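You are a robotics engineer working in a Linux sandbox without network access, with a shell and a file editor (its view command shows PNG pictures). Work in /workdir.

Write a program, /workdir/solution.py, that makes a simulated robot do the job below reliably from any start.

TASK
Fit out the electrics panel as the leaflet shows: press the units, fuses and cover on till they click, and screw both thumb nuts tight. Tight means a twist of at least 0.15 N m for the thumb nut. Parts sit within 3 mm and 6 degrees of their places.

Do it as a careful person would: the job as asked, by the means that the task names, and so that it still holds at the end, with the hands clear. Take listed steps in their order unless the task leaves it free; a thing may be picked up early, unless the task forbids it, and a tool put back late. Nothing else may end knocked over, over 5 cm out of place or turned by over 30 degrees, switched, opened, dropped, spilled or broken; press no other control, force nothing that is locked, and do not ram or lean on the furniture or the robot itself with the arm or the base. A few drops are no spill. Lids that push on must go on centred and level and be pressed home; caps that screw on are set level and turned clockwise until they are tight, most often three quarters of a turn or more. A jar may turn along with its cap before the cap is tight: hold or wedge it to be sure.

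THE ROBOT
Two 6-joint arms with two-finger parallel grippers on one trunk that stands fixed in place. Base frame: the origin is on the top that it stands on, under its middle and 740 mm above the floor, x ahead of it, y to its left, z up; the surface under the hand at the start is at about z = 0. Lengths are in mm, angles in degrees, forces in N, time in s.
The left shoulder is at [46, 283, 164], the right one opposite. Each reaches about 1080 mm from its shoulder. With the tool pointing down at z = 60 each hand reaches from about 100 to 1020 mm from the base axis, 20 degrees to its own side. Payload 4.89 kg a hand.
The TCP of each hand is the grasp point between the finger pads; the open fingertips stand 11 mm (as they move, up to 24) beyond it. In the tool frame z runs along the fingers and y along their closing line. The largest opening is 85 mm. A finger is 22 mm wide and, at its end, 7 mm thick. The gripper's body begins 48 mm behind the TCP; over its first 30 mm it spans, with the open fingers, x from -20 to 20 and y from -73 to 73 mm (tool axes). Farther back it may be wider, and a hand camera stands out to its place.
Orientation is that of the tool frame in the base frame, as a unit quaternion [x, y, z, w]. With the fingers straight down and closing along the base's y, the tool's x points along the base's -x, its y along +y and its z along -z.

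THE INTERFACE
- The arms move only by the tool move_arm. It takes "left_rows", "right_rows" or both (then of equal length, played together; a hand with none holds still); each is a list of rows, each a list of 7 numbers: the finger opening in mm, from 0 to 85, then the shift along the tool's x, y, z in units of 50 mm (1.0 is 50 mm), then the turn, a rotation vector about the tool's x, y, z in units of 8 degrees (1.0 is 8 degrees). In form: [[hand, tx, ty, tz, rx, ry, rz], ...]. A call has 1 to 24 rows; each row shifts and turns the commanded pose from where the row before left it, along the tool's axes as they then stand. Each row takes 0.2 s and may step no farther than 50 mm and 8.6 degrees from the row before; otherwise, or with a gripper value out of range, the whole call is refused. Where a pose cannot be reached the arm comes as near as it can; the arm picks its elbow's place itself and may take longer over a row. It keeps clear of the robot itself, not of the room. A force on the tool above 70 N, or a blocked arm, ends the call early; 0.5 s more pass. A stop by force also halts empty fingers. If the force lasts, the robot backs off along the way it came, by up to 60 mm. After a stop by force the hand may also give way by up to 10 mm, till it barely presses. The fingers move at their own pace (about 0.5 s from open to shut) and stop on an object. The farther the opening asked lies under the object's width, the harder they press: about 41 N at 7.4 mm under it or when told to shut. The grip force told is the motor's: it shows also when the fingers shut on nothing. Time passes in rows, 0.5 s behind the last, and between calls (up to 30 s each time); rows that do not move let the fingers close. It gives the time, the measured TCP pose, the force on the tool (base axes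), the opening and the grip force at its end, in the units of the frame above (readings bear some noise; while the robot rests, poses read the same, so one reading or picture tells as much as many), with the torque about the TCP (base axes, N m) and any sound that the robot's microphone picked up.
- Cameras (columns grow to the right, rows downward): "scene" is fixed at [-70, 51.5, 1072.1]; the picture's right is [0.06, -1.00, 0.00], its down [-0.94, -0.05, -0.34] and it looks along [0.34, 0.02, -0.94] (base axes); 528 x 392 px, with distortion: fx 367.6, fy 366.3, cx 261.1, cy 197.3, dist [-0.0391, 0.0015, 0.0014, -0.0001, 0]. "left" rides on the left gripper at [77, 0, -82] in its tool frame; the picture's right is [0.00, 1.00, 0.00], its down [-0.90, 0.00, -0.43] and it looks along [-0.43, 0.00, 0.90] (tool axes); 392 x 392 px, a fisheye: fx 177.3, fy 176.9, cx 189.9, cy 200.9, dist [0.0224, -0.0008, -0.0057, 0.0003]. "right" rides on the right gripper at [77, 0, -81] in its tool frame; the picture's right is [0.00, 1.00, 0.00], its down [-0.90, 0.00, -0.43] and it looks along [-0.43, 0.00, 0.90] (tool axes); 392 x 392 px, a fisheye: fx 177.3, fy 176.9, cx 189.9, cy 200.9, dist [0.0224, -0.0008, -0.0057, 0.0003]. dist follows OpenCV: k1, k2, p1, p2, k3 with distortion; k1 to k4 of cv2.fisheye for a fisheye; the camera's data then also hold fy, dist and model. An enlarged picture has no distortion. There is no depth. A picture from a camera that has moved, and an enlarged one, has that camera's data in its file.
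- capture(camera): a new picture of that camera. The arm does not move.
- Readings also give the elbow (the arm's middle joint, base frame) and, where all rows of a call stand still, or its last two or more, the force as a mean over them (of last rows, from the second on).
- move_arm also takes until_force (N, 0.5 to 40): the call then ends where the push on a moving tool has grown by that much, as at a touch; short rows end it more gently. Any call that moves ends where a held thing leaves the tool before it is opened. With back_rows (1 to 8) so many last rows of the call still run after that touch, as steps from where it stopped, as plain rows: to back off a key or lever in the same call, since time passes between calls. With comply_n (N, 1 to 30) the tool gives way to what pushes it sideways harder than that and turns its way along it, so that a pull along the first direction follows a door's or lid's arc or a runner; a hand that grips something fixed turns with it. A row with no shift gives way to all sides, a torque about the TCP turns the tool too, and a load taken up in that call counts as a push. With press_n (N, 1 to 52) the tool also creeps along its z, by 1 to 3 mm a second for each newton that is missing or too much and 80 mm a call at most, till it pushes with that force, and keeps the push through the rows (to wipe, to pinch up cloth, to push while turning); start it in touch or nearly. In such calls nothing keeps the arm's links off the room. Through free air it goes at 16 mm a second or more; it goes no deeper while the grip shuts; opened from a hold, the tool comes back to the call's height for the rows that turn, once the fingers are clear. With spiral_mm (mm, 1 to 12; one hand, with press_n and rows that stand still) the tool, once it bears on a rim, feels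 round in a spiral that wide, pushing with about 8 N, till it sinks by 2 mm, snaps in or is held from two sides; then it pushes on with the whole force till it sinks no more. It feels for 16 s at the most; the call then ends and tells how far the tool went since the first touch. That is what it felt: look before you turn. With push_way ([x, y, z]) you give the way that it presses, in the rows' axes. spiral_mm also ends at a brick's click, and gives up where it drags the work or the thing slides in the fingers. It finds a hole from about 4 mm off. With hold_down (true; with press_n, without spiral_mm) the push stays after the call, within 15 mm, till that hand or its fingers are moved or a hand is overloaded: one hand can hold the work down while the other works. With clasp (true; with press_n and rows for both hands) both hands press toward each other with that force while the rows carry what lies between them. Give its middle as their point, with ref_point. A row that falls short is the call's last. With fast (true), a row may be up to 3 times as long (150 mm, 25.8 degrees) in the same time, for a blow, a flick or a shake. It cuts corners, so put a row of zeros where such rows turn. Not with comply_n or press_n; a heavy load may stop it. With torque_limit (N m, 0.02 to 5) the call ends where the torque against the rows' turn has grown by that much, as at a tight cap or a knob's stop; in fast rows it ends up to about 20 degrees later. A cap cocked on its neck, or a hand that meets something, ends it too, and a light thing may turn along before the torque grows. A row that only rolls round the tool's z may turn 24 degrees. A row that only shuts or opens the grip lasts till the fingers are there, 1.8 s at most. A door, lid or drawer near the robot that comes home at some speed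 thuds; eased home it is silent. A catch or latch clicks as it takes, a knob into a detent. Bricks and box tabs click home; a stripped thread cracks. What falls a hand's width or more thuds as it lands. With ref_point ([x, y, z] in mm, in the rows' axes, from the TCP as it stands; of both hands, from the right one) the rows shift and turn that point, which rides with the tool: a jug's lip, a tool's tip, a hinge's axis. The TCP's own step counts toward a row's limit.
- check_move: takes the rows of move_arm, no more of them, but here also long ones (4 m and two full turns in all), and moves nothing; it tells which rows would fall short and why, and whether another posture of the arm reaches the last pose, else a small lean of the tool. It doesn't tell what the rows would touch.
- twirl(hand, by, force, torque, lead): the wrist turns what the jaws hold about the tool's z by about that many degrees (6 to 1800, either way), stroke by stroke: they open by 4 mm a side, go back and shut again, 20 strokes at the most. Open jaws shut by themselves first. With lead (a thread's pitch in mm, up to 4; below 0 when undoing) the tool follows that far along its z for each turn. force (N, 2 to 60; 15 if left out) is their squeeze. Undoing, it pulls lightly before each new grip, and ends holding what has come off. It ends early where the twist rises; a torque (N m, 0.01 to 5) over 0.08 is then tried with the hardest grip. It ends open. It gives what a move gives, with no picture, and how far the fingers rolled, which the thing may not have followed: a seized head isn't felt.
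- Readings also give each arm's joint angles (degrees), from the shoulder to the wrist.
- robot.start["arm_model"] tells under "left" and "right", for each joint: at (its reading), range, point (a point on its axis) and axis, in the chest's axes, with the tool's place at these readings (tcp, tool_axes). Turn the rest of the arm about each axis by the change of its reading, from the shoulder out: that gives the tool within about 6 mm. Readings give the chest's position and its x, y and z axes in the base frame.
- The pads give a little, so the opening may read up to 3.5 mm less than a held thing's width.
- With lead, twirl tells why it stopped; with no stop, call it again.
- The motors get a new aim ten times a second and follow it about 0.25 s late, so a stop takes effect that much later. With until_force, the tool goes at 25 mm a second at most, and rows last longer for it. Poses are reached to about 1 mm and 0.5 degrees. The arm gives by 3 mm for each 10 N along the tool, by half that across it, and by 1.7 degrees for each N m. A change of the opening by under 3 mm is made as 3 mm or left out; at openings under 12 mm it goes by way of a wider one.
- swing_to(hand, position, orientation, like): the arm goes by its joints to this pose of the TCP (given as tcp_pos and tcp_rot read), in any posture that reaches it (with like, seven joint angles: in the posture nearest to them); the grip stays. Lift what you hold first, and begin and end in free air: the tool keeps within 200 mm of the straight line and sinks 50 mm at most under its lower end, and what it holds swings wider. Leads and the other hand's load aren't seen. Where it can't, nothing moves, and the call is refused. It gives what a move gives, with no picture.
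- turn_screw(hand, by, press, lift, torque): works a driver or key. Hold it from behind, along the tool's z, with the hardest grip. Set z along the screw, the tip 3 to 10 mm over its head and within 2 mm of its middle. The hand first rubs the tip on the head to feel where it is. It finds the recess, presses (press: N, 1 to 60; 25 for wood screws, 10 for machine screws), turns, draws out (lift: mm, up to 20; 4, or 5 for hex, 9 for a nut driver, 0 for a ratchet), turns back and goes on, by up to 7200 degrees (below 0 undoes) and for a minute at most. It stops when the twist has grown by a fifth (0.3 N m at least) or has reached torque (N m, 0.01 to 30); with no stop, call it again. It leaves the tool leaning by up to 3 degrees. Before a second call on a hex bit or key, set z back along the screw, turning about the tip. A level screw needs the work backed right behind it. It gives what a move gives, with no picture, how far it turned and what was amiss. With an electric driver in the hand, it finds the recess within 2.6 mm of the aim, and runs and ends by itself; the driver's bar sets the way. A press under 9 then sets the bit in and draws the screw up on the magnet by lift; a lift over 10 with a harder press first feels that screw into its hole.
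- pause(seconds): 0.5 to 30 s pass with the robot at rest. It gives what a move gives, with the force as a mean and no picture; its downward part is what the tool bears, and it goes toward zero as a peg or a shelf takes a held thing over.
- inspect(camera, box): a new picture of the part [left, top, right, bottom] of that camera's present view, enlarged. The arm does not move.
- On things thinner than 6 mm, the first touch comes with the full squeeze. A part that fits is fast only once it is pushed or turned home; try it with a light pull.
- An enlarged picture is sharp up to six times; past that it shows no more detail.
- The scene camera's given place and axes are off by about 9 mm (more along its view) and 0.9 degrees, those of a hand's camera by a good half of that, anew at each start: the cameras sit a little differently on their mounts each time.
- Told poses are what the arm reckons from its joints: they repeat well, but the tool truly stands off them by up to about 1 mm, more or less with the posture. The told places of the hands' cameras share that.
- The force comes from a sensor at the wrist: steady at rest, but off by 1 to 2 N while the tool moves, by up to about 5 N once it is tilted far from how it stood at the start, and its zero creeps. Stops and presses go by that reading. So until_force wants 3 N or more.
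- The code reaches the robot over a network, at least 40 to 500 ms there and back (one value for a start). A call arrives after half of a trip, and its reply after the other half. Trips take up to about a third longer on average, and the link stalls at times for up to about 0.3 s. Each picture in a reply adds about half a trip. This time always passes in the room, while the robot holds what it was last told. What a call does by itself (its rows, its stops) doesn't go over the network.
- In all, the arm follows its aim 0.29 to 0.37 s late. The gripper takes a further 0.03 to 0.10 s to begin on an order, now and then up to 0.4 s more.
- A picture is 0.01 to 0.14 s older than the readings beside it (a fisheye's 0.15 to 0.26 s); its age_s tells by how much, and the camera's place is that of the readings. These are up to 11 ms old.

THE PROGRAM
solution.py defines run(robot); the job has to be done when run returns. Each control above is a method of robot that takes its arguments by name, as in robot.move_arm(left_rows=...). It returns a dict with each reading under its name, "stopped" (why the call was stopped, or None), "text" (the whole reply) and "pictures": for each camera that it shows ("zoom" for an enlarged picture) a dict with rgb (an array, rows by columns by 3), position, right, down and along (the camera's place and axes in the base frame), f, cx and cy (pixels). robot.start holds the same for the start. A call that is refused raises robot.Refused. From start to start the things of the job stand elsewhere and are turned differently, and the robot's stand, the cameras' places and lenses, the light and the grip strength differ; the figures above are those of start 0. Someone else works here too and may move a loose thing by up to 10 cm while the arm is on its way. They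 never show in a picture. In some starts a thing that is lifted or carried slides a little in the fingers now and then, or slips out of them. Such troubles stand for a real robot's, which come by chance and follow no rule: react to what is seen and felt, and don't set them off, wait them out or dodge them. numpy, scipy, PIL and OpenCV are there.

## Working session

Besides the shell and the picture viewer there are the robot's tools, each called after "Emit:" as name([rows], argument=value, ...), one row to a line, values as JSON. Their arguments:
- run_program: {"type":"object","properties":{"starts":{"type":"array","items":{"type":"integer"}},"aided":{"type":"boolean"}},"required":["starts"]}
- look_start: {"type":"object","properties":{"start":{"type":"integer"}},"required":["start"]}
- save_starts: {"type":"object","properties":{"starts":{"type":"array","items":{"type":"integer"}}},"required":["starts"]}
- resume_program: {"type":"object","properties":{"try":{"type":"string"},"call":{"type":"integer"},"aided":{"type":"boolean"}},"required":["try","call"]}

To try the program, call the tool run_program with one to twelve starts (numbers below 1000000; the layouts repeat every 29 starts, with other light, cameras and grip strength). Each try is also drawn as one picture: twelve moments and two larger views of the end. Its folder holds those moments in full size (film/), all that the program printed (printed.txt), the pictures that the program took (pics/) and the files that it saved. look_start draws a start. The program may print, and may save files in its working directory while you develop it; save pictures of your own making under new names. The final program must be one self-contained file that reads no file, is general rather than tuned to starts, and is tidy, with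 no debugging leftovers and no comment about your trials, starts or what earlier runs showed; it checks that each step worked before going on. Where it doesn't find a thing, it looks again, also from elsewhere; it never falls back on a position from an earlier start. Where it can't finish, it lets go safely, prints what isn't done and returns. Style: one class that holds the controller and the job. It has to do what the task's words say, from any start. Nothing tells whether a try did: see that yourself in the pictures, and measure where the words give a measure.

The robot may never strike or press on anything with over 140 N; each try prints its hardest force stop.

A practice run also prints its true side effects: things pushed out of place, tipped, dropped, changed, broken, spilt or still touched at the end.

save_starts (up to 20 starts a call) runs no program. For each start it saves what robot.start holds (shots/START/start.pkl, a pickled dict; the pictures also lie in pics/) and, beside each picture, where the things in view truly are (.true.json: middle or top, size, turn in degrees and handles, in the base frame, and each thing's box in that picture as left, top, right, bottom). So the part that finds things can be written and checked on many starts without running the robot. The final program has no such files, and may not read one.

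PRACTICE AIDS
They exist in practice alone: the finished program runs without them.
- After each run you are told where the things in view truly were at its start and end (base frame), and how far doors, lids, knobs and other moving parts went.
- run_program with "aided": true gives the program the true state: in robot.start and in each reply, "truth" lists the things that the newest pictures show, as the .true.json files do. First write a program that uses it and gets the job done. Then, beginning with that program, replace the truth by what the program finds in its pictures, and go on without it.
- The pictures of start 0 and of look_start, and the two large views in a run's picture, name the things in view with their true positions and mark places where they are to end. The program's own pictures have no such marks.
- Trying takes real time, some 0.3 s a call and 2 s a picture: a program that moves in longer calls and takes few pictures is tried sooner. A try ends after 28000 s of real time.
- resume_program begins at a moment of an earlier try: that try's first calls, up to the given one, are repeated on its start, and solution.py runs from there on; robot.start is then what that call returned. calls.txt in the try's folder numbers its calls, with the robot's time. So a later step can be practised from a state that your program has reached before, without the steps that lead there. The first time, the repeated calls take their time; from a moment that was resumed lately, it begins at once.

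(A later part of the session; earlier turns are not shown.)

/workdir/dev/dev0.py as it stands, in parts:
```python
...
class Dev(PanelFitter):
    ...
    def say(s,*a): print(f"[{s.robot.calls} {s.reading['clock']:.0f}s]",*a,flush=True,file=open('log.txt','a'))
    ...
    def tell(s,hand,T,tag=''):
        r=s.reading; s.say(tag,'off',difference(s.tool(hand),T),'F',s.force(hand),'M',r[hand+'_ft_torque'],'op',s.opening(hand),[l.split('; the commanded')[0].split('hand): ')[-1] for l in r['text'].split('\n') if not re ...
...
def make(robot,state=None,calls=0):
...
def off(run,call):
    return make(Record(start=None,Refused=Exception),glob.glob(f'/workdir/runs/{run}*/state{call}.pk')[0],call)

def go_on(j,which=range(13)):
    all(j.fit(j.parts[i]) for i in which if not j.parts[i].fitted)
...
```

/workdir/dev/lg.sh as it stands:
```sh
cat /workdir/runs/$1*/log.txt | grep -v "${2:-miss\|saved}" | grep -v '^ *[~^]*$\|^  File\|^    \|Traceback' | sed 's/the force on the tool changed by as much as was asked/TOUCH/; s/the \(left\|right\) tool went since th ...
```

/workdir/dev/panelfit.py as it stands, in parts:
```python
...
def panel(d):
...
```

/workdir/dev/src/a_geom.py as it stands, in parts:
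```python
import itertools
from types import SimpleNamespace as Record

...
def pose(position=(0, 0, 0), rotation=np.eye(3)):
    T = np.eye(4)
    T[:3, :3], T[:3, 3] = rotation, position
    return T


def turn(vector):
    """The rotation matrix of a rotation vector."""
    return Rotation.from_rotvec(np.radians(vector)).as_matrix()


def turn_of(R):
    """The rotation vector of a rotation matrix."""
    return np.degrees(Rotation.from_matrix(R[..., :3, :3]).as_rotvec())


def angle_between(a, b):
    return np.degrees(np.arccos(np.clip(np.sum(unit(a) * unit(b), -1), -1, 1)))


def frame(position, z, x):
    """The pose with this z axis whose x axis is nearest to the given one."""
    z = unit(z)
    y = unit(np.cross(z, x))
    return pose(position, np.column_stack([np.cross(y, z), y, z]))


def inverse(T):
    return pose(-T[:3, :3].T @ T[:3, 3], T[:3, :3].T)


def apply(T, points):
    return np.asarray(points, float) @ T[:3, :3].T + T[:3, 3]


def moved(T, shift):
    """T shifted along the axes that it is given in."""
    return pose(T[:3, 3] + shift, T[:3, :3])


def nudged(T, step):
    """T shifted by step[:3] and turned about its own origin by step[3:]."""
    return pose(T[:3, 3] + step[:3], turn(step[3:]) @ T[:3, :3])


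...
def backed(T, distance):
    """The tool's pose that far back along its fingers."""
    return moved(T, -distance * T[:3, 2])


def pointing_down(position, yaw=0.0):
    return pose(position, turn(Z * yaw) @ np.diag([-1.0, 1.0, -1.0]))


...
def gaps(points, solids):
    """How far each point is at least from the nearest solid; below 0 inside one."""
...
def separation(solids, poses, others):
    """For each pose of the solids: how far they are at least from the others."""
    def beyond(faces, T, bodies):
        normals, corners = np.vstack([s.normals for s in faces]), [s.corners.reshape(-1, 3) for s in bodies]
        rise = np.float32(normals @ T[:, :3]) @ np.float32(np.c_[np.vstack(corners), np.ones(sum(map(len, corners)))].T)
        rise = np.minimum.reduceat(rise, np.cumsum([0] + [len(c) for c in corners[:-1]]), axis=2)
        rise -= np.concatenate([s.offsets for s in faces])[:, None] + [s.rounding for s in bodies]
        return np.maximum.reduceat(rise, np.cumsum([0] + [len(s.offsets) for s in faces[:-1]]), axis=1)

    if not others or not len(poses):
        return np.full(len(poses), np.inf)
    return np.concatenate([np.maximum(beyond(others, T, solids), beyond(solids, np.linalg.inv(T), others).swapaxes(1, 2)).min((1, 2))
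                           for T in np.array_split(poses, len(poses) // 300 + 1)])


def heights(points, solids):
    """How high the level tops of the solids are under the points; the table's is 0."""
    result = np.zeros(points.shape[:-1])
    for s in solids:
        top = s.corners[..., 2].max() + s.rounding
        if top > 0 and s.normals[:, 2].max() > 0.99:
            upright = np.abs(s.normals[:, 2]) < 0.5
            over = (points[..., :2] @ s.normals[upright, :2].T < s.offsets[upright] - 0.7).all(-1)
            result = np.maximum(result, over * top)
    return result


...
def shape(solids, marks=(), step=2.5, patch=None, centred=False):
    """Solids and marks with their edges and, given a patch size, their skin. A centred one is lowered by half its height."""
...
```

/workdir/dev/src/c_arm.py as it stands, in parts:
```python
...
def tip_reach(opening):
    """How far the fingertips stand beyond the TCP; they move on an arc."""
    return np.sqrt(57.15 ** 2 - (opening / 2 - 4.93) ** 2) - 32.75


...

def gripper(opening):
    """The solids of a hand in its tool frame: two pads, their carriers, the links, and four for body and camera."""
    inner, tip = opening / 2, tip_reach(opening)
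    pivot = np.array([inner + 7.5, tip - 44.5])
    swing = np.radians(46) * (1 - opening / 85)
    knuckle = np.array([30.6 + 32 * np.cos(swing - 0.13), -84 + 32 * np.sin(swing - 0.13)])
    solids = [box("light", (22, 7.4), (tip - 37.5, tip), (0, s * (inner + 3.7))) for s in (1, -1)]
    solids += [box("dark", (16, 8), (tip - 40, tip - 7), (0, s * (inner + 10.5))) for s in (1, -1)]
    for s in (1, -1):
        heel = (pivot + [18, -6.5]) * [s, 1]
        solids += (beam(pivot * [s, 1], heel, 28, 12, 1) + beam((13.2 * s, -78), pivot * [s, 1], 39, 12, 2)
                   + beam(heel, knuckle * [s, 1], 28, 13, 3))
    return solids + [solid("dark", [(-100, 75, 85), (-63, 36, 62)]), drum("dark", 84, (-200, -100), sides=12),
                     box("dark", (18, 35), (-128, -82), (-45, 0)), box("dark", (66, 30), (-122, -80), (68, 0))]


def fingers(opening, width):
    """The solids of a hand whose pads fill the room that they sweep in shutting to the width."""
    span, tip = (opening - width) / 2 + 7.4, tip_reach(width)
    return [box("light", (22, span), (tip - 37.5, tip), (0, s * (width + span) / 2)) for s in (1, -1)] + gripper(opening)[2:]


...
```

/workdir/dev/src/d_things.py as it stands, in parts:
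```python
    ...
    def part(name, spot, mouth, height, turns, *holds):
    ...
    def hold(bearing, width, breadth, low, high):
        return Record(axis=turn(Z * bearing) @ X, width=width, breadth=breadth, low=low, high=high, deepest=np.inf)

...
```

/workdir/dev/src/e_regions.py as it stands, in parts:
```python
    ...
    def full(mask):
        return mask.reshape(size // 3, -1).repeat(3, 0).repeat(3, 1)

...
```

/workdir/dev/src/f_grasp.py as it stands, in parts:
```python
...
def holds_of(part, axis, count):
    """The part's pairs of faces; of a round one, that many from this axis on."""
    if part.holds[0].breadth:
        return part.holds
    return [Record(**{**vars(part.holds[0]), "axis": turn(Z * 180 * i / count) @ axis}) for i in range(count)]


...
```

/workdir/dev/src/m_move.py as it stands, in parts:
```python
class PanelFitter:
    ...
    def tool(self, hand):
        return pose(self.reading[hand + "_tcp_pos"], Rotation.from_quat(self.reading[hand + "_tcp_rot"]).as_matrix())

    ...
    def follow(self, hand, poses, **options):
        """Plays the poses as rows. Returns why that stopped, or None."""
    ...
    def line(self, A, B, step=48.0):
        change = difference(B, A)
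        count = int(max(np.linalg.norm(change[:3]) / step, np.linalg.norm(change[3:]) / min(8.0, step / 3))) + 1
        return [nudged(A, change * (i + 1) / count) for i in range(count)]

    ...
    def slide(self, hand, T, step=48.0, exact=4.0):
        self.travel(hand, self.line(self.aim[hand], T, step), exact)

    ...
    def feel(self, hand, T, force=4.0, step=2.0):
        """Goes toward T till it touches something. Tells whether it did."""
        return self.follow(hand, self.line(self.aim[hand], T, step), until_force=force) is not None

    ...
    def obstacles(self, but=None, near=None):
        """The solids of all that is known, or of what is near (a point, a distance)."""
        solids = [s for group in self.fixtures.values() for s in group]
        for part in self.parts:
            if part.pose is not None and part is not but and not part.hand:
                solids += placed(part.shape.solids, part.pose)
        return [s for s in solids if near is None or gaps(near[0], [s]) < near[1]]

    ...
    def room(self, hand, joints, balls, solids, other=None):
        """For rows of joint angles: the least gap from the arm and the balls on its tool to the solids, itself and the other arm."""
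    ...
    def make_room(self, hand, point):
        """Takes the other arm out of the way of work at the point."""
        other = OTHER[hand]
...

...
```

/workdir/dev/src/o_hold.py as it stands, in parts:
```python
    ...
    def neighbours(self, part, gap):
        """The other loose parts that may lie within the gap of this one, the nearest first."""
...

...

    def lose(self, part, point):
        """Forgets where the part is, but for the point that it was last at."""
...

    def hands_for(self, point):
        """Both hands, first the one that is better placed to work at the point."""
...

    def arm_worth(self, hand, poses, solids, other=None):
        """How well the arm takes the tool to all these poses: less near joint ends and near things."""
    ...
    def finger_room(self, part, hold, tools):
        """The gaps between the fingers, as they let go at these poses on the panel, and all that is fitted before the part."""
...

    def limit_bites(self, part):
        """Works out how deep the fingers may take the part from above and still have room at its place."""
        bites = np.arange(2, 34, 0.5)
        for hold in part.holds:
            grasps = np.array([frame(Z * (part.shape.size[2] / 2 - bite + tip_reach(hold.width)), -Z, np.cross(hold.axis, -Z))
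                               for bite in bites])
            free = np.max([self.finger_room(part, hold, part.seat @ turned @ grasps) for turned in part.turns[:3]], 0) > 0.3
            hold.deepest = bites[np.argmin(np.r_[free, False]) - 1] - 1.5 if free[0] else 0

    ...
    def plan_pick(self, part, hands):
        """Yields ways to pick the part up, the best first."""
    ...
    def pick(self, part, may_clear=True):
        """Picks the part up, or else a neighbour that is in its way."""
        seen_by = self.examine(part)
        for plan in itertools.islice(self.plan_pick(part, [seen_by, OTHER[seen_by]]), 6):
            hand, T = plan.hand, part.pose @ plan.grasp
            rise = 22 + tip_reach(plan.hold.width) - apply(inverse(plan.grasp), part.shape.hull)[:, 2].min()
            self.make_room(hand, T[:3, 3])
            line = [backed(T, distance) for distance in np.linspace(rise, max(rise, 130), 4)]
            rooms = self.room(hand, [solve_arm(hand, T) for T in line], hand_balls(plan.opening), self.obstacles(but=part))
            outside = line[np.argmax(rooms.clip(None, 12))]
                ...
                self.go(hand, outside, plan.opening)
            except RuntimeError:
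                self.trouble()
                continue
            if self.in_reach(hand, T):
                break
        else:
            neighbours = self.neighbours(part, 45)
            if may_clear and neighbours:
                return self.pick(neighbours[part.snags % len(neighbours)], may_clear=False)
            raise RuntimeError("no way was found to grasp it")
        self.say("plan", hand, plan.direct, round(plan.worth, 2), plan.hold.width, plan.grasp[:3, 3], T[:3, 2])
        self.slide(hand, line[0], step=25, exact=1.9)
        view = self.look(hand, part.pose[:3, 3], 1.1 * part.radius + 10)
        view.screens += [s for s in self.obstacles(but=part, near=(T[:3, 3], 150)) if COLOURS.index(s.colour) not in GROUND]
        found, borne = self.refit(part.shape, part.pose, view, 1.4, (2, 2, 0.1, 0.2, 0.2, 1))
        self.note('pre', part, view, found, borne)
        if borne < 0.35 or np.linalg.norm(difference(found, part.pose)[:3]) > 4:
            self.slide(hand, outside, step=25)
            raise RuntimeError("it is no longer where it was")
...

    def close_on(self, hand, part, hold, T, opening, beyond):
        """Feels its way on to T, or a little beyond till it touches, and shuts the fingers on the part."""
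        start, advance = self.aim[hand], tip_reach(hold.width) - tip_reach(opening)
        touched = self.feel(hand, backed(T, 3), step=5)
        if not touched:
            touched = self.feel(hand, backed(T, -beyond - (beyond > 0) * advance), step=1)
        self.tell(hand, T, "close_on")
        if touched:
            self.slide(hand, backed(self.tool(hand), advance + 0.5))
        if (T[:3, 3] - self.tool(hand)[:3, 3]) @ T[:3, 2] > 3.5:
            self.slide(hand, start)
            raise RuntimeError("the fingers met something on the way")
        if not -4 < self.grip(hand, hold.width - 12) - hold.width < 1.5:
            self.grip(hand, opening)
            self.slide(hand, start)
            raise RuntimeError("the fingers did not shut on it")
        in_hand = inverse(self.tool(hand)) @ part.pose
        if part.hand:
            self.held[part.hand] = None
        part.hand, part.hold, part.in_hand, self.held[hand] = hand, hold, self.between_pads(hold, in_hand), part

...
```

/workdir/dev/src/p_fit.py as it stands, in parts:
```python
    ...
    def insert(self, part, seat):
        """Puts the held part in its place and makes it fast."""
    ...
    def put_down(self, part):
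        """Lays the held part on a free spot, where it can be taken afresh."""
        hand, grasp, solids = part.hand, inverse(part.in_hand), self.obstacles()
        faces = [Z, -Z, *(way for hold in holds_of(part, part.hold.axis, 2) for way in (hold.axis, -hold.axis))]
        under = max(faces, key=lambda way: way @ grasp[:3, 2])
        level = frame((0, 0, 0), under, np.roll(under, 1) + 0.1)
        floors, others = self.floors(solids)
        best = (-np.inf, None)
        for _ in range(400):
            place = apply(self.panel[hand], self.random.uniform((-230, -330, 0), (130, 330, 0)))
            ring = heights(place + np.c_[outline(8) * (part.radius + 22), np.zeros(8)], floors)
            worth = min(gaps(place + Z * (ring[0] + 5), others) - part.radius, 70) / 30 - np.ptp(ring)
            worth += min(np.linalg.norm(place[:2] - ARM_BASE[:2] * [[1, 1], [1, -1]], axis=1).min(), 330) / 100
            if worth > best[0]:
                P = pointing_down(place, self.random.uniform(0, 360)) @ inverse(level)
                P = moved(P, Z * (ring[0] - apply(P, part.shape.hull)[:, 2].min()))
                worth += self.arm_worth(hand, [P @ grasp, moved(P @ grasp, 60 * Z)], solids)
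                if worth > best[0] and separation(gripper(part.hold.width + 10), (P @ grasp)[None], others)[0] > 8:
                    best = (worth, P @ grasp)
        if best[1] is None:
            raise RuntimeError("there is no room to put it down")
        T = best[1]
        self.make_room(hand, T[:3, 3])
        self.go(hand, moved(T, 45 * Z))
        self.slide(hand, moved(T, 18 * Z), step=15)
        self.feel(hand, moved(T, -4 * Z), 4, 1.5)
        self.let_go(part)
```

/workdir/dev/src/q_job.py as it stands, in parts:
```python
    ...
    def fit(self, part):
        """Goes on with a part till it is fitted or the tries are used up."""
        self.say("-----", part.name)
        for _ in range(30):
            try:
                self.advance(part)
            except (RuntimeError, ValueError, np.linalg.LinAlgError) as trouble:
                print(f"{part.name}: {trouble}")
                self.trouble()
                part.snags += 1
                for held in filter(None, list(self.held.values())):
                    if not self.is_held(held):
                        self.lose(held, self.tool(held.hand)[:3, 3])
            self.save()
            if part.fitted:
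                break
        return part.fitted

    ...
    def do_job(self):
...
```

```bash
cd /workdir/dev; cat devutil.py | head -70; cat > build.py <<'EOF'
import glob,re,sys,ast
src=''.join(open(f).read() for f in sorted(glob.glob('/workdir/dev/src/*.py')))
out=''.join(l for l in src.splitlines(True) if not re.match(r'\s*self\.(say|note|note_panel|note_spot|note_exam|tell|save|keep|trouble)\(',l))
ast.parse(out)
open(sys.argv[1] if len(sys.argv)>1 else '/workdir/solution.py','w').write(out)
print(len(out.splitlines()),'lines; longest',max(map(len,out.splitlines())))
EOF
python build.py /tmp/sol.py; python -m pyflakes /tmp/sol.py 2>&1 | head
cat > stub.py <<'EOF'
import sys; sys.path.insert(0,'/workdir/dev')
from dev0 import *
def run(robot):
    try: make(robot).do_job()
    except SystemExit as e: print(e)
EOF
python - <<'EOF'
import re
p='/workdir/dev/src/o_hold.py'; s=open(p).read()
s=s.replace('''            free = np.max([self.finger_room(part, hold, part.seat @ turned @ grasps) for turned in part.turns[:3]], 0) > 0.3
''','''            free = np.array([self.finger_room(part, hold, part.seat @ turned @ grasps) for turned in part.turns[:4]]) > 0.3
            free = free.all(0) if part.name == "thumb nut" else free.any(0)
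''')
open(p,'w').write(s)
EOF
cat > t_prof.py <<'EOF'
from dev0 import *
import cProfile,pstats
j=off('022_start2',456); j.say=print
print([(p.name,[h.deepest for h in p.holds]) for p in j.parts])
p=j.parts[11]
pr=cProfile.Profile(); pr.enable()
L=list(itertools.islice(j.plan_pick(p,j.hands_for(p.pose[:3,3])),2))
pr.disable(); pstats.Stats(pr).sort_stats('cumtime').print_stats(12)
EOF
python t_prof.py | cut -c1-170 | grep -v '^$'
```

```text
import sys,pickle,glob,os,time,json
os.environ.setdefault('OMP_NUM_THREADS','1')
sys.path.insert(0,'/workdir/dev')
def source(names=()):
    return ''.join(open(f).read() for f in sorted(glob.glob('/workdir/dev/src/*.py')) if not names or f.split('/')[-1][0] in names)
def load(*names):
    import linecache
    s=source(names); g={'__name__':'sol'}; fn='<sol%s>'%''.join(names)
    linecache.cache[fn]=(len(s),None,s.splitlines(True),fn)
    exec(compile(s,fn,'exec'),g); g.pop('__name__')
    return g
def start_number(): return int(os.getcwd().split('start')[-1].split('_')[0])
def truth_of(n):
    T={}
    for c in ['scene','left','right']:
        for t in json.load(open(f'/workdir/shots/{n%29}/pics/000_{c}.true.json'))['things']:
            if 'centre' in t: T[(t['name'],tuple(t['centre']))]=t
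    return list(T.values())
class Spy:
    """wraps the robot and keeps the newest truth"""
    def __init__(s,robot): s.r=robot; s.start=robot.start; s.Refused=robot.Refused; s.truth=None; s.calls=0; s.ever={}
    def __getattr__(s,k):
        f=getattr(s.r,k)
        def g(**a):
            r=f(**a); s.calls+=1
            if r.get('truth'):
                s.truth=r['truth']; L=s.truth['things'] if isinstance(s.truth,dict) else s.truth
                for t in L:
                    if 'centre' in t: s.ever[(t['name'],)+(tuple(round(c/40) for c in t['centre']) if 'nut' in t['name'] else ())]=t
            return r
        return g
def offline(g,n):
    import numpy as np
    D=pickle.load(open(f'/workdir/data/{n}.pkl','rb')); j=g['PanelFitter'].__new__(g['PanelFitter'])
    j.random=np.random.default_rng(0); j.told_mount=D['told']; j.mount=dict(D['told']); j.panel={}; j.parts=g['new_parts'](); j.fixtures={'room':g['ROOM']+g['STAND']}
    j.cast={h:g['colour_cast']([v for v in D['survey'] if v.hand==h]) for h in g['HANDS']}
    D['all']=D['survey']+[v for h in D['cal'] for p in D['cal'][h] for v in p]+[v for t,V in D['close'] for v in V]
    f=f'/workdir/data/cal{n}.pk'
    if os.path.exists(f) and g.get('CAL',True):
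        j.mount,j.panel=pickle.load(open(f,'rb'))
        for v in D['all']: v.camera=v.tool@j.mount[v.hand]
    return D,j
def offline2(g,n):
    import numpy as np
    if not os.path.exists(f'/workdir/data2/{n}.pkl'):
        D,j=offline(g,n); D['survey']=[v for v in D['survey'] if v.f>150]; return D,j
    D=pickle.load(open(f'/workdir/data2/{n}.pkl','rb')); j=g['PanelFitter'].__new__(g['PanelFitter'])
    j.random=np.random.default_rng(0); j.told_mount=D['told']; j.mount=D['mount']; j.panel=D['panel']; j.parts=g['new_parts'](); j.fixtures={'room':g['ROOM']+g['STAND']}
    j.cast={h:g['colour_cast']([v for v in D['survey'] if v.hand==h]) for h in g['HANDS']}
    return D,j
def starts(): return sorted(int(os.path.basename(f)[:-4]) for f in glob.glob('/workdir/data/*.pkl'))
def draw(g,items,v,k=2):
    import cv2,numpy as np
    im=cv2.resize(v.rgb,None,fx=k,fy=k,interpolation=cv2.INTER_CUBIC)
    for model,T in items:
        for p in g['visible_edges'](model,T,v).uv: cv2.circle(im,tuple(np.round(((p+.5)*k-.5)*16).astype(int)),10*k,(255,0,255),-1,cv2.LINE_AA,4)
    return im

def kind(t):
    n=t['name']
    for a,b in(('ignition','ignition unit'),('regulator','regulator'),('flasher','flasher'),('relay','relay'),('cover','cover'),('bike','battery'),('clamp','clamp bar'),('nut','thumb nut')):
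        if a in n: return b
    if 'blade' in n: return n.split()[0]+' fuse'
1852 lines; longest 174
python3.13: No module named pyflakes
[('ignition unit', [np.float64(32.0), 0]), ('regulator', [np.float64(32.0), np.float64(32.0)]), ('flasher', [np.float64(32.0)]), ('relay', [np.float64(26.0), np.float64(2
         3801429 function calls (3801325 primitive calls) in 11.898 seconds
   Ordered by: cumulative time
   List reduced from 211 to 12 due to restriction <12>
   ncalls  tottime  percall  cumtime  percall filename:lineno(function)
        3    0.053    0.018   11.898    3.966 <sol>:1472(plan_pick)
      622    0.042    0.000    6.228    0.010 <sol>:144(separation)
     1316    0.947    0.001    6.053    0.005 <sol>:146(beyond)
     9843    4.868    0.000    4.868    0.000 {method 'reduceat' of 'numpy.ufunc' objects}
      506    0.046    0.000    4.050    0.008 <sol>:472(gripper)
    10596    0.561    0.000    3.068    0.000 <sol>:102(solid)
     3036    0.084    0.000    2.755    0.001 <sol>:465(beam)
     9584    0.019    0.000    2.752    0.000 <sol>:114(box)
  280/184    0.001    0.000    2.554    0.014 {built-in method builtins.any}
      176    0.018    0.000    2.553    0.015 <sol>:1451(seatings)
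      238    0.004    0.000    2.044    0.009 <sol>:488(fingers)
       88    0.008    0.000    1.972    0.022 <sol>:1435(finger_room)
```

```bash
cd /workdir/dev; python - <<'EOF'
p='/workdir/dev/src/a_geom.py'; s=open(p).read()
a=s.index('    def beyond(faces, T, bodies):'); b=s.index('def heights(points, solids):')
s=s[:a]+'''    def beyond(faces, T, bodies):
        planes = np.float32(np.vstack([s.normals for s in faces]) @ T[:, :3].transpose(2, 1, 0))
        planes[3] -= np.concatenate([s.offsets for s in faces])[:, None]
        rise = np.array([np.tensordot(np.float32(s.corners.reshape(-1, 3)), planes[:3], 1).min(0) - s.rounding for s in bodies])
        cuts = np.cumsum([len(s.offsets) for s in faces[:-1]], dtype=int)
        return np.array([some.max(1) for some in np.split(rise + planes[3], cuts, axis=1)])

    if not others or not len(poses):
        return np.full(len(poses), np.inf)
    return np.concatenate([np.maximum(beyond(others, T, solids), beyond(solids, np.linalg.inv(T), others).swapaxes(0, 1)).min((0, 1))
                           for T in np.array_split(poses, len(poses) // 100 + 1)])


'''+s[b:]
s=s.replace("import itertools\n","import functools\nimport itertools\n")
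open(p,'w').write(s)
p='/workdir/dev/src/c_arm.py'; s=open(p).read()
s=s.replace("def gripper(opening):","@functools.cache\ndef gripper(opening):").replace("def fingers(opening, width):","@functools.cache\ndef fingers(opening, width):")
open(p,'w').write(s)
EOF
python t_prof.py | cut -c1-170 | grep -v '^$' | tail -n +2 | head -12; grep -n "yellow" ../runs/022_start2/log.txt | head -5
```

```text
         1864330 function calls (1864226 primitive calls) in 3.397 seconds
   Ordered by: cumulative time
   List reduced from 220 to 12 due to restriction <12>
   ncalls  tottime  percall  cumtime  percall filename:lineno(function)
        3    0.028    0.009    3.397    1.132 <sol>:1475(plan_pick)
      622    0.032    0.000    2.208    0.004 <sol>:145(separation)
     1584    0.405    0.000    2.077    0.001 <sol>:147(beyond)
  280/184    0.001    0.000    0.906    0.005 {built-in method builtins.any}
      176    0.008    0.000    0.905    0.005 <sol>:1454(seatings)
    79348    0.525    0.000    0.525    0.000 {method 'reduce' of 'numpy.ufunc' objects}
       88    0.003    0.000    0.459    0.005 <sol>:1438(finger_room)
142:[431 786s] ----- yellow fuse
144:[443 803s] exam yellow fuse right q1.07 [179. 298.   9.] err [ 0.8 -2.   1. ] tilt 63.6/64 v56
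150:[466 857s] exam yellow fuse right q1.07 [179. 299.   9.] err [ 1.1 -1.3  1. ] tilt 63.8/64 v58
154:[487 895s] exam yellow fuse right q1.09 [180. 299.   9.] err [ 1.6 -1.1  1. ] tilt 63.7/64 v60
158:[510 952s] exam yellow fuse right q0.97 [179. 299.   9.] err [ 1.4 -0.8  0.9] tilt 64.2/64 v62
```

```bash
cd /workdir/dev; python - <<'EOF'
import cv2
im=cv2.imread('/workdir/runs/022_start2/v056_exam.jpg'); print(im.shape)
cv2.imwrite('a.png',cv2.resize(im,None,fx=0.55,fy=0.55,interpolation=cv2.INTER_AREA))
EOF
cat > t1.py <<'EOF'
from dev0 import *
j=off('022_start2',456); j.say=print
p=j.parts[6]; P=j.panel['right']; print(P[:3,3],turn_of(P)); T=inverse(P)@p.pose; print(T[:3,3]); print(np.round(T[:3,:3]*10,1))
for o in j.parts:
    if not o.fitted: print(o.name,o.pose[:3,3],(inverse(P)@o.pose)[:3,3])
print([(s.colour,round(float(gaps(p.pose[:3,3],[s])))) for s in j.obstacles(but=p,near=(p.pose[:3,3],120))])
EOF
python t1.py
```

```text
(784, 2352, 3)
[363.9 -45.9   0. ] [0. 0. 0.]
[-185.  344.    9.]
[[ 7.   6.1  3.7]
 [-5.6  1.4  8.1]
 [ 4.5 -7.8  4.4]]
yellow fuse [178.8 298.    9. ] [-185.  344.    9.]
green fuse [296.5 152.6  15.1] [-67.3 198.5  15.1]
cover [ 154.3 -245.4   22.7] [-209.6 -199.5   22.7]
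battery [440.  240.9  62.6] [ 76.2 286.8  62.6]
clamp bar [349.3 218.5  24. ] [-14.6 264.4  24. ]
thumb nut [ 203.7 -110.1   19.1] [-160.1  -64.1   19.1]
thumb nut [148.  323.5   9.3] [-215.8  369.4    9.3]
[('mat', 9), ('dark', 92), ('dark', 107), ('wood', 10), ('wood', 29), ('orange', 83), ('blue', 114), ('dark', 29), ('dark', 33)]
```

View /workdir/dev/a.png

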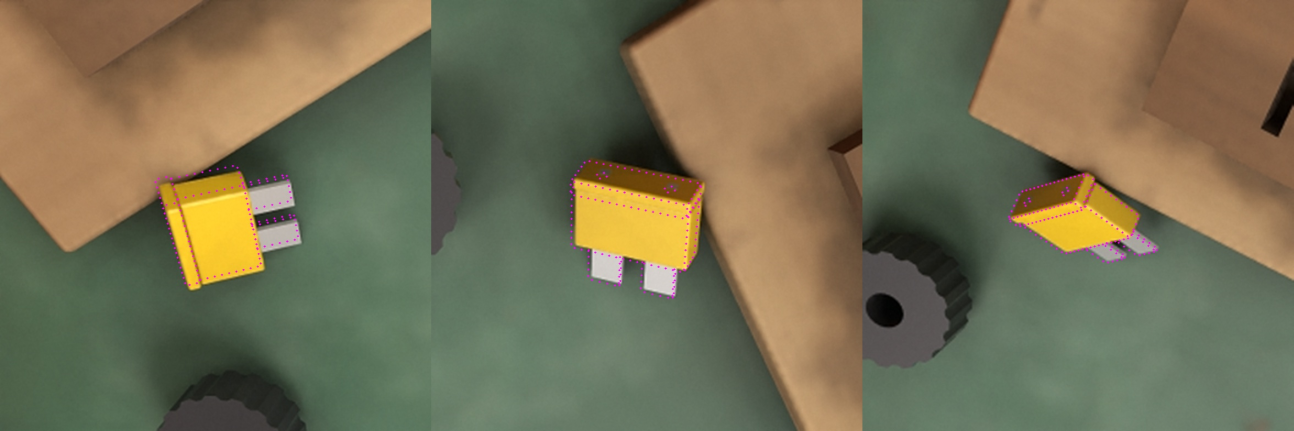

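```bash
cd /workdir/dev; grep -n "no room" ../runs/022_*/log.txt | head -3; for r in 5 11; do grep -n "clamp bar" -A0 ../runs/022_start$r/log.txt | cut -c1-170 | head -24; done; ls ../runs/022_start11/*.pk | sed 's/.*state//' | sort -n | tail -14 | tr '\n' ' '
```

```text
../runs/022_start11/log.txt:361:[1087 1973s] TROUBLE RuntimeError('there is no room to put it down') | advance put_down 
../runs/022_start11/log.txt:363:[1087 1973s] TROUBLE RuntimeError('there is no room to put it down') | advance put_down 
../runs/022_start11/log.txt:365:[1087 1973s] TROUBLE RuntimeError('there is no room to put it down') | advance put_down 
248:[718 1276s] ----- clamp bar
249:[727 1293s] exam clamp bar left q1.12 [348. 217.  26.] err [0.4 0.4 0.4] tilt 179.6/0 v99
--
251:[731 1299s] pre clamp bar left b0.70 [ 0.8 -0.6 -0. ] [0. 0. 0.] err [-0.2  1.2  0.4] tilt 179.6/0 v100
--
255:[744 1317s] exam clamp bar left q1.06 [363. 217.  26.] err [-0.3  0.3  0.1] tilt 0.5/0 v101
--
257:[749 1327s] pre clamp bar left b0.70 [ 1.2 -0.4 -0. ] [ 0. -0. -0.] err [-0.7  1.5  0.1] tilt 0.5/0 v102
--
259:[757 1335s] held clamp bar left b0.75 [-0.2 -0.1 -0.4] [-0.  -0.6 -0. ] err [-0.3  2.5  0.3] tilt 0.8/0 v103
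--
261:[763 1353s] held clamp bar left b0.70 [-1.   0.1  0.7] [-0.  0.  0.] err [ 0.8 -0.2  0.9] tilt 62.6/63 v104
262:[767 1360s] taker clamp bar right b0.55 [-1.  -0.2 -0.4] [-0.1  0.2  0. ] err [0.8 0.4 1.1] tilt 62.9/63 v105
--
264:[775 1369s] held clamp bar right b0.62 [ 0.6  0.1 -0.1] [-0.1  0.1  0. ] err [-0.  -0.2  0.1] tilt 63.0/63 v106
--
266:[779 1380s] held clamp bar right b0.56 [-0.1 -0.1  0.1] [0.  0.1 0. ] err [ 0.7 -0.7 -0.1] tilt 142.8/143 v107
267:[782 1386s] taker clamp bar left b0.79 [-0.3  0.  -0.9] [ 0.2 -0.1 -0. ] err [0.4 0.5 0. ] tilt 142.6/143 v108
--
269:[791 1397s] held clamp bar left b0.76 [-0.1  0.2 -0.6] [-0.2 -0.   0. ] err [0.5 1.7 0.3] tilt 142.4/143 v109
--
271:[796 1412s] held clamp bar left b0.71 [-0.5 -0.2  0.7] [ 0.1  0.2 -0.1] err [ 0.1  0.3 -0.2] tilt 62.4/62 v110
272:[800 1423s] taker clamp bar right b0.66 [ 0.9 -1.3  1.1] [-0.  -0.3 -0. ] err [0.8 1.  1. ] tilt 62.3/62 v111
--
894.pk 912.pk 917.pk 934.pk 952.pk 969.pk 986.pk 1001.pk 1017.pk 1034.pk 1049.pk 1066.pk 1083.pk 1087.pk 
```

```bash
cd /workdir/dev; cat > t1.py <<'EOF'
from dev0 import *
j=off('022_start11',1083); j.say=print
p=j.parts[10]; print(p.hand,np.round(inverse(p.in_hand),2),p.hold)
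hand, grasp, solids = p.hand, inverse(p.in_hand), j.obstacles()
faces = [Z, -Z, *(way for hold in holds_of(p, p.hold.axis, 2) for way in (hold.axis, -hold.axis))]
under = max(faces, key=lambda way: way @ grasp[:3, 2]); print(under)
EOF
python t1.py; sed -n 345,362p ../runs/022_start11/log.txt | cut -c1-150
```

```text
right [[ -0.   -1.   -0.    0.1]
 [ -0.   -0.    1.  -77.5]
 [ -1.    0.   -0.   -0. ]
 [  0.    0.    0.    1. ]] namespace(axis=array([1., 0., 0.]), width=18, breadth=164, low=0, high=8)
[-1. -0. -0.]
[1041 1887s] taker clamp bar right b0.63 [-0.8 -0.6  0.1] [-0.1  0.2 -0. ] err [ 0.9  1.4 -0.2] tilt 107.5/108 v154
[1044 1891s] close_on off [-1.   0.9 -0.2 -0.1  0.3  0. ] F [-8.5  5.5  0.5] M [0.01, 0.05, -0.66] op 29.2 ['stops so far: 1, the hardest at 70 N']
[1049 1896s] held clamp bar right b0.72 [-0.8 -0.1  0.5] [-0.   0.3 -0. ] err [ 1.4  1.4 -0.1] tilt 107.2/108 v155
[1049 1896s] saved 
[1054 1908s] held clamp bar right b0.53 [ 0.3 -0.1 -0.2] [ 0.1 -0.1 -0. ] err [ 1.1  1.1 -0.3] tilt 92.1/93 v156
[1058 1919s] taker clamp bar left b0.74 [-0.4 -0.8 -0.3] [ 0.2 -0.  -0. ] err [ 1.   1.  -0.3] tilt 92.2/93 v157
[1061 1924s] close_on off [ 0.2 -0.9 -0.7 -0.4 -0.1 -0. ] F [ 0.8  0.2 -0.8] M [-0.21, 0.01, -0.17] op 29.2 ['stops so far: 1, the hardest at 70 N']
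[1066 1929s] held clamp bar left b0.70 [-1.2 -0.2 -0.4] [ 0.2 -0.3 -0. ] err [ 1.2  1.5 -0.5] tilt 92.3/93 v158
[1066 1929s] saved 
[1072 1946s] held clamp bar left b0.86 [-0.3  0.2  0.3] [-0.1  0.1  0. ] err [-0.3  1.5  0.7] tilt 146.3/146 v159
[1075 1952s] taker clamp bar right b0.58 [-0.2  0.8 -0.5] [ 0.1  0.1 -0. ] err [ 0.1  1.  -0.2] tilt 146.4/146 v160
[1078 1957s] close_on off [-0.5  0.7  0.   0.  -0.1 -0.2] F [-9.5  4.9  0.8] M [0.16, 0.52, -1.0] op 29.2 ['stops so far: 1, the hardest at 70 N']
[1083 1962s] held clamp bar right b0.46 [-0.4 -0.1 -0.5] [ 0.2 -0.1 -0. ] err [ 0.8  0.5 -0.1] tilt 146.6/146 v161
[1083 1962s] saved 
[1087 1973s] TROUBLE RuntimeError('the right hand falls short') | advance hand_over go travel 
[1087 1973s] saved 
[1087 1973s] TROUBLE RuntimeError('there is no room to put it down') | advance put_down 
[1087 1973s] saved 
```

```bash
cd /workdir/dev; python - <<'EOF'
p='/workdir/dev/src/o_hold.py'; s=open(p).read()
s=s.replace('''            if may_clear and neighbours:
                return self.pick(neighbours[part.snags % len(neighbours)], may_clear=False)
            raise RuntimeError("no way was found to grasp it")
''','''            part.snags += 1
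            if may_clear and neighbours and part.snags % 2 == 0:
                return self.pick(neighbours[self.random.integers(len(neighbours))], may_clear=False)
            return self.drag(part, *self.plan_drag(part))
''')
s=s.replace('''        """Picks the part up, or else a neighbour that is in its way."""''','''        """Picks the part up. If there is no way to, it drags the part or picks up a neighbour that is in the way."""''')
s=s.replace('''    def close_on(self''','''    def spot_worth(self, part, point, solids):
        """How well a part could be picked up from the spot: more for room round it, and away from the arms' bases."""
        walls = [s for s in solids if s.corners[..., 2].max() > point[2] + 1]
        bases = np.linalg.norm(point[:2] - ARM_BASE[:2] * [[1, 1], [1, -1]], axis=1).min()
        return 1.5 * np.log(np.clip(gaps(point + 3 * Z, walls) - part.radius + 10, 1, 80)) + min(bases, 330) / 100

    def plan_drag(self, part):
        """The hand, its pose with the shut fingertips on the part, and the shift that takes the part to more room."""
        centre, solids = part.pose[:3, 3], self.obstacles(but=part)
        around = self.obstacles(but=part, near=(centre, 280))
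        floors, top = self.floors(around)[0], apply(part.pose, part.shape.hull)[:, 2].max()
        best = (-np.inf,)
        for hand in HANDS * 500:
            shift = turn(Z * self.random.uniform(0, 360)) @ X * self.random.uniform(15, 50)
            end = np.r_[(centre + shift)[:2], heights(centre + shift, floors)]
            offset = np.r_[self.random.normal(0, 2.5, 2), 0]
            worth = self.spot_worth(part, end, around) - np.linalg.norm(offset) / 8 - np.linalg.norm(shift) / 80
            if worth <= best[0] or top - end[2] > 50:
                continue
            T = pointing_down(end - shift + offset + Z * (part.shape.size.min() + tip_reach(0)), self.random.uniform(0, 360))
            steps = np.linspace(0, 1, 5)[:, None] * shift
            tools = np.array([moved(T, step) for step in steps])
            worth += self.arm_worth(hand, [T, tools[-1], moved(T, 130 * Z)], solids)
            if (worth > best[0] and separation(part.shape.solids, np.array([moved(part.pose, step + Z) for step in steps[1:]]), around).min() > -1
                    and separation(gripper(0), tools, around).min() > 1.5 and separation(gripper(0), tools, STAND[-4:]).min() > 20):
                best = (worth, hand, moved(T, Z * (top + tip_reach(0) - T[2, 3])), shift)
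        if len(best) == 1:
            raise RuntimeError("no way was found to grasp it")
        return best[1:]

    def drag(self, part, hand, T, shift):
        self.say("drag", hand, shift)
        self.make_room(hand, T[:3, 3])
        self.go(hand, moved(T, 100 * Z), 0)
        self.slide(hand, moved(T, 8 * Z), step=25, exact=1.9)
        self.lose(part, T[:3, 3] + shift / 2)
        self.feel(hand, moved(T, -12 * Z), 4, 1.5)
        self.tell(hand, T, "on top")
        self.follow(hand, self.line(self.aim[hand], moved(self.aim[hand], shift), 2.5), press_n=5)
        self.tell(hand, T, "dragged")
        self.slide(hand, moved(self.tool(hand), 100 * Z), step=20)

    def close_on(self''')
open(p,'w').write(s)
p='/workdir/dev/src/p_fit.py'; s=open(p).read()
s=s.replace('''        level = frame(''','''        under = under if angle_between(under, grasp[:3, 2]) < 45 else grasp[:3, 2]
        level = frame(''')
s=s.replace('''            worth = min(gaps(place + Z * (ring[0] + 5), others) - part.radius, 70) / 30 - np.ptp(ring)
            worth += min(np.linalg.norm(place[:2] - ARM_BASE[:2] * [[1, 1], [1, -1]], axis=1).min(), 330) / 100
''','''            worth = self.spot_worth(part, place + Z * ring[0], solids) - np.ptp(ring)
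''')
open(p,'w').write(s)
EOF
cat > t1.py <<'EOF'
from dev0 import *
j=off('022_start2',456); j.say=print
for i in (6,12):
    t0=time.time(); h,T,sh=j.plan_drag(j.parts[i]); print(h,T[:3,3],T[:3,0]*10,sh,time.time()-t0)
EOF
python t1.py
cat > ../solution.py <<'EOF'
import sys; sys.path.insert(0,'/workdir/dev')
from dev0 import *
def run(robot):
    j=make(robot,'/workdir/runs/022_start2/state456.pk',456)
    try: go_on(j)
    except SystemExit as e: print(e)
EOF
sed -n 140,152p ../runs/022_start2/log.txt | cut -c1-160
```

```text
right [175.6 299.6  44. ] [-10.   -0.2   0. ] [-14.5 -44.7   0. ] 1.7984473705291748
[429 783s] pressed off [ 0.5  1.6  0.3  0.1 -0.4  0.2] F [-0.9 -0.4 12.3] M [-0.02, 0.01, -0.01] op 6.4 ['the right tool went since the first touch: [0.7, 0.5, 
[431 786s] saved 
[431 786s] ----- yellow fuse
[443 803s] exam thumb nut right q1.03 [148. 323.   8.] err [ 1.  -1.5  1.3] tilt 0.8/0 v55
[443 803s] exam yellow fuse right q1.07 [179. 298.   9.] err [ 0.8 -2.   1. ] tilt 63.6/64 v56
[449 814s] exam thumb nut right q1.04 [148. 323.   9.] err [ 1.  -1.5  2.3] tilt 0.3/0 v57
[456 836s] TROUBLE RuntimeError('no way was found to grasp it') | advance pick pick 
[456 836s] saved 
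[460 846s] TROUBLE RuntimeError('the right hand falls short') | advance pick examine tour go travel 
[460 846s] saved 
[466 857s] exam yellow fuse right q1.07 [179. 299.   9.] err [ 1.1 -1.3  1. ] tilt 63.8/64 v58
[472 866s] exam thumb nut right q1.03 [148. 324.   9.] err [ 1.5 -0.8  1.5] tilt 0.2/0 v59
[481 886s] TROUBLE RuntimeError('no way was found to grasp it') | advance pick pick Traceback (most recent call last):
  File "/workdir/dev/t1.py", line 4, in <module>
    t0=time.time(); h,T,sh=j.plan_drag(j.parts[i]); print(h,T[:3,3],T[:3,0]*10,sh,time.time()-t0)
                           ~~~~~~~~~~~^^^^^^^^^^^^
  File "<sol>", line 1602, in plan_drag
    raise RuntimeError("no way was found to grasp it")
RuntimeError: no way was found to grasp it
```

```bash
cd /workdir/dev; python - <<'EOF'
p='/workdir/dev/src/o_hold.py'; s=open(p).read()
s=s.replace('''            offset = np.r_[self.random.normal(0, 2.5, 2), 0]
            worth = self.spot_worth(part, end, around) - np.linalg.norm(offset) / 8 - np.linalg.norm(shift) / 80
''','''            offset, lean = self.random.normal(0, [[2.5, 2.5, 0], [20, 20, 0]]) * self.random.random()
            worth = self.spot_worth(part, end, around) - np.linalg.norm([offset / 8, shift / 80, lean / 25], axis=1).sum()
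''')
s=s.replace('''            T = pointing_down(end - shift + offset + Z * (part.shape.size.min() + tip_reach(0)), self.random.uniform(0, 360))
''','''            tips = pointing_down(end - shift + offset + Z * part.shape.size.min(), self.random.uniform(0, 360))
            T = backed(nudged(tips, np.r_[Z * np.linalg.norm(lean) / 8, lean]), tip_reach(0))
''')
s=s.replace("best = (worth, hand, moved(T, Z * (top + tip_reach(0) - T[2, 3])), shift)","best = (worth, hand, moved(T, Z * (top - tips[2, 3])), shift)")
s=s.replace("HANDS * 500","HANDS * 800")
s=s.replace("self.line(self.aim[hand], moved(self.aim[hand], shift), 2.5), press_n=5)","self.line(self.aim[hand], moved(self.aim[hand], shift), 2.5), press_n=5, push_way=(-T[2, :3]).tolist())")
s=s.replace('''        self.go(hand, moved(T, 100 * Z), 0)
''','''        above = backed(moved(T, 8 * Z), 100)
        self.go(hand, above, 0)
''').replace("self.slide(hand, moved(self.tool(hand), 100 * Z), step=20)","self.slide(hand, moved(above, shift), step=20)")
s=s.replace("[T, tools[-1], moved(T, 130 * Z)]","[T, tools[-1], backed(T, 130)]")
open(p,'w').write(s)
EOF
python t1.py
```

```text
right [175.8 292.   44.7] [-0.7 10.   0.4] [-18.6 -20.2   0. ] 1.0353360176086426
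right [154.3 323.7  41.5] [-1.3 -9.9  0.7] [-41.2 -26.5   0. ] 0.9948635101318359
```

Emit:
resume_program(try="022_start2", call=456, aided=true)

```text
start 2: the program ran to its end; ended at 1490 s after 330 calls; force stops 0; side effects: none; picture: runs/023_start2/film.png
truly, at the start (base frame, mm): bike battery middle [439.0, 243.0, 58.0], turned -19.0 degrees; battery clamp bar middle [348.0, 217.0, 26.0], turned -90.0 degrees; thumb nut middle [147.0, 325.0, 7.0], turned 61.0 degrees; thumb nut middle [203.0, -110.0, 19.0], turned 67.0 degrees; red blade fuse middle [149.0, 69.0, 3.0], turned -141.0 degrees; blue blade fuse middle [289.0, 187.0, 15.0], turned 15.0 degrees; yellow blade fuse middle [179.0, 300.0, 8.0], turned -171.0 degrees; green blade fuse middle [297.0, 154.0, 15.0], turned -76.0 degrees; fuse cover middle [155.0, -246.0, 20.0], turned -177.0 degrees; ignition unit middle [467.0, -237.0, 38.0], turned 71.0 degrees; finned regulator middle [340.0, -326.0, 25.0], turned 172.0 degrees; starter relay middle [311.0, -245.0, 26.0], turned 36.0 degrees; flasher can middle [342.0, -395.0, 27.0], turned 87.0 degrees; electrics leaflet middle [625.0, -55.0, 133.0], turned -90.0 degrees; electrics panel middle [363.0, -45.0, 76.0], turned -90.0 degrees; electrics board middle [343.0, -45.0, 11.0], turned -90.0 degrees
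truly, at the end (base frame, mm): bike battery middle [439.0, 243.0, 58.0], turned -19.0 degrees; battery clamp bar middle [348.0, 217.0, 26.0], turned -90.0 degrees; thumb nut middle [139.0, 84.0, 7.0], turned 43.0 degrees; thumb nut middle [203.0, -110.0, 19.0], turned 67.0 degrees; red blade fuse middle [315.0, 63.0, 49.0], turned -90.0 degrees; blue blade fuse middle [315.0, 39.0, 49.0], turned 90.0 degrees; yellow blade fuse middle [315.0, 15.0, 49.0], turned -90.0 degrees; green blade fuse middle [315.0, -9.0, 49.0], turned -90.0 degrees; fuse cover middle [154.0, -246.0, 20.0], turned -177.0 degrees; ignition unit middle [421.0, -130.0, 61.0], turned -90.0 degrees; finned regulator middle [367.0, -130.0, 57.0], turned 90.0 degrees; starter relay middle [311.0, -85.0, 54.0], turned 90.0 degrees; flasher can middle [311.0, -150.0, 57.0], turned -90.0 degrees; electrics panel middle [363.0, -45.0, 76.0], turned -90.0 degrees; electrics board middle [343.0, -45.0, 11.0], turned -90.0 degrees; electrics leaflet middle [625.0, -55.0, 133.0], turned -90.0 degrees
cover: there is no clear way for the right hand
cover: there is no clear way for the right hand
cover: there is no clear way for the right hand
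cover: there is no clear way for the right hand
cover: there is no clear way for the right hand
cover: there is no clear way for the right hand
cover: there is no clear way for the right hand
cover: there is no clear way for the right hand
cover: there is no clear way for the right hand
too many troubles
```

```bash
cd /workdir/dev; sh lg.sh 023_start2 'miss\|saved\|panel b' 175 | awk 'NR<=42 || /TROUBLE|STOP|GUARD|-----|plan|drag/' | head -70
```

```text
[456 836s] ----- yellow fuse
[463 851s] exam yellow fuse right q1.07 [179. 299. 8.] err [0.7 -1.2 0.3] tilt 63.9/64 v1
[469 862s] exam thumb nut right q1.05 [148. 324. 9.] err [0.8 -1.4 2.3] tilt 0.3/0 v2
[473 874s] GUARD right hand would fall short: row 1 (row 1: the arm would meet the robot's body; short by 22.0 mm and 0.0 degrees; no clear posture reaches the last pose from 
[476 878s] plan right False -6.09 23 [3.3 -6.5 17.7] [-0.3 0.3 -0.9]
[478 879s] pre thumb nut right b0.69 [1.1 0.3 0. ] [-0. 0. 0.] err [1.2 -2.4 1.8] tilt 0.3/0 v3
[481 884s] close_on off [-1.1 -0.5 -0.8 -0.1 0.1 0.2] F [-0.2 -0.8 -0.3] M [0.1, 0.05, -0.04] op 36.7 ['TOUCH']
[487 889s] held thumb nut right b0.62 [-0.2 -0.2 0.7] [0.1 0.9 -0.1] err [0.4 -1.5 0.8] tilt 0.6/1 v4
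[499 909s] exam yellow fuse right q1.07 [179. 298. 8.] err [0.9 -1.8 0.2] tilt 64.2/64 v5
[499 909s] drag right [-21.5 -20.7 0. ]
[503 922s] on top off [-0. -0.1 -6.7 0.3 0.1 0.1] F [-1. 0. 0.8] M [0.07, -0.03, 0.0] op 0.0 ['TOUCH']
[504 925s] dragged off [-20.1 -19.8 -18.6 0.3 -0.2 0.1] F [3.7 2. 6.6] M [0.01, 0.03, 0.02] op 0.0 []
[518 945s] exam yellow fuse right q1.08 [179. 298. 9.] err [0.7 -1.1 0.9] tilt 68.9/69 v6
[518 945s] drag right [-24.5 19.5 0. ]
[522 959s] on top off [-0.5 0. -7.1 -0.2 0.3 -0.4] F [-0.5 0.2 0.8] M [0.02, 0.01, 0.0] op 0.0 ['TOUCH']
[523 962s] dragged off [-24. 18.1 -19.3 -0.4 0. -0.4] F [3.4 -3.3 7. ] M [-0.03, -0.01, 0.05] op 0.0 []
[538 988s] exam yellow fuse right q1.08 [178. 298. 9.] err [1. -1.9 0.9] tilt 68.8/68 v7
[538 988s] drag right [-29.1 -9.8 0. ]
[542 1001s] on top off [0.7 -0.2 -4.7 -0.1 0. 0.4] F [-0.5 -0.3 1.7] M [0.08, 0.04, 0.01] op 0.0 ['TOUCH']
[543 1004s] dragged off [-27.7 -10.4 -19.3 -0.1 -0.3 0.4] F [2.8 0. 4.9] M [0.09, -0.01, 0.02] op 0.0 []
[558 1029s] exam yellow fuse right q1.10 [178. 299. 9.] err [0.9 -1.2 1.1] tilt 70.1/70 v8
[558 1029s] drag right [-24. -15. 0.]
[562 1044s] on top off [-0.4 -0.5 -8.4 -0. 0.1 -0. ] F [-0.3 -0.2 0.7] M [0.07, 0.1, 0.02] op 0.0 ['TOUCH']
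[563 1048s] dragged off [-23.4 -14.4 -19.4 0. -0.2 -0.1] F [3.4 1.1 5.6] M [0.06, -0.01, 0.04] op 0.0 []
[578 1072s] exam yellow fuse right q1.09 [178. 299. 9.] err [1.1 -0.4 0.9] tilt 69.7/69 v9
[578 1072s] drag right [-28.2 -5.4 0. ]
[583 1090s] on top off [-0.4 -0. -9.5 0. -0. -0.1] F [0.2 -1.2 0.1] M [0.17, 0.04, 0.03] op 0.0 ['TOUCH']
[584 1093s] dragged off [-26.8 -4.3 -19.3 0.1 -0.3 -0.2] F [3.8 -0.2 5.3] M [0.09, -0.07, 0.05] op 0.0 []
[599 1118s] exam yellow fuse right q1.08 [177. 298. 8.] err [1.3 -1.3 1.2] tilt 64.7/64 v10
[599 1118s] drag right [-24.5 -29.8 0. ]
[605 1142s] on top off [0.9 0.6 -5.1 0.1 -0.3 0.3] F [-0.1 -0.2 1. ] M [0.05, 0.08, 0.02] op 0.0 ['TOUCH']
[606 1146s] dragged off [-23.5 -28.3 -18.6 0.2 -0.5 0.3] F [2.6 2.4 6.2] M [0.07, 0.04, 0.01] op 0.0 []
[621 1176s] exam yellow fuse right q1.09 [177. 298. 9.] err [0.9 -1. 1.9] tilt 64.6/64 v11
[621 1176s] drag right [-32.7 -16.4 0. ]
[625 1191s] on top off [0.3 -1.2 -10. -0.1 0.2 -0. ] F [0.3 0.4 0.6] M [-0.02, 0.06, 0.0] op 0.0 ['TOUCH']
[626 1194s] dragged off [-31.2 -17. -18.4 0.1 -0.1 0. ] F [3.7 1. 5.9] M [0.08, -0.03, 0.03] op 0.0 []
[641 1219s] exam yellow fuse right q1.12 [175. 298. 4.] err [2. -1.1 1. ] tilt 86.6/87 v12
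[641 1219s] drag right [-36. -20.2 0. ]
[646 1236s] on top off [0.8 -0.4 -2.8 0. -0.4 -0. ] F [0.4 -0.4 1.2] M [0.05, 0.08, 0.0] op 0.0 ['TOUCH']
[647 1240s] dragged off [-34. -20. -7.1 0.2 -0.4 0.1] F [3. 0.8 5.1] M [0.1, 0.04, -0.01] op 0.0 []
[663 1271s] exam yellow fuse right q1.14 [173. 298. 3.] err [1. 0.3 0.4] tilt 86.6/87 v13
[663 1271s] drag right [-30.9 -12.9 0. ]
[668 1285s] dragged off [-30.3 -12.7 -1.8 -0.1 -0.3 0.2] F [2.5 0.5 4.2] M [-0.02, 0.04, 0.0] op 0.0 []
[686 1318s] plan right False -6.41 19 [0. 22.3 -8.3] [0. 0. -1.]
[726 1390s] STOP stopped in row 2 (left hand): SANK; the commanded pose is now the measured one snap ['fit', 'advance', 'insert', 'press']
[728 1393s] ----- green fuse
[740 1414s] plan left False -4.41 19 [0. -22.3 -8.3] [-0. 0. -1.]
[784 1488s] STOP stopped in row 2 (right hand): SANK; the commanded pose is now the measured one snap ['fit', 'advance', 'insert', 'press']
[786 1490s] ----- cover
[786 1490s] TROUBLE RuntimeError('there is no clear way for the right hand') | advance pick examine tour make_room park go 
[786 1490s] TROUBLE RuntimeError('there is no clear way for the right hand') | advance pick examine tour make_room park go 
[786 1490s] TROUBLE RuntimeError('there is no clear way for the right hand') | advance pick examine tour make_room park go 
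[786 1490s] TROUBLE RuntimeError('there is no clear way for the right hand') | advance pick examine tour make_room park go 
[786 1490s] TROUBLE RuntimeError('there is no clear way for the right hand') | advance pick examine tour make_room park go 
[786 1490s] TROUBLE RuntimeError('there is no clear way for the right hand') | advance pick examine tour make_room park go 
[786 1490s] TROUBLE RuntimeError('there is no clear way for the right hand') | advance pick examine tour make_room park go 
[786 1490s] TROUBLE RuntimeError('there is no clear way for the right hand') | advance pick examine tour make_room park go 
[786 1490s] TROUBLE RuntimeError('there is no clear way for the right hand') | advance pick examine tour make_room park go 
```

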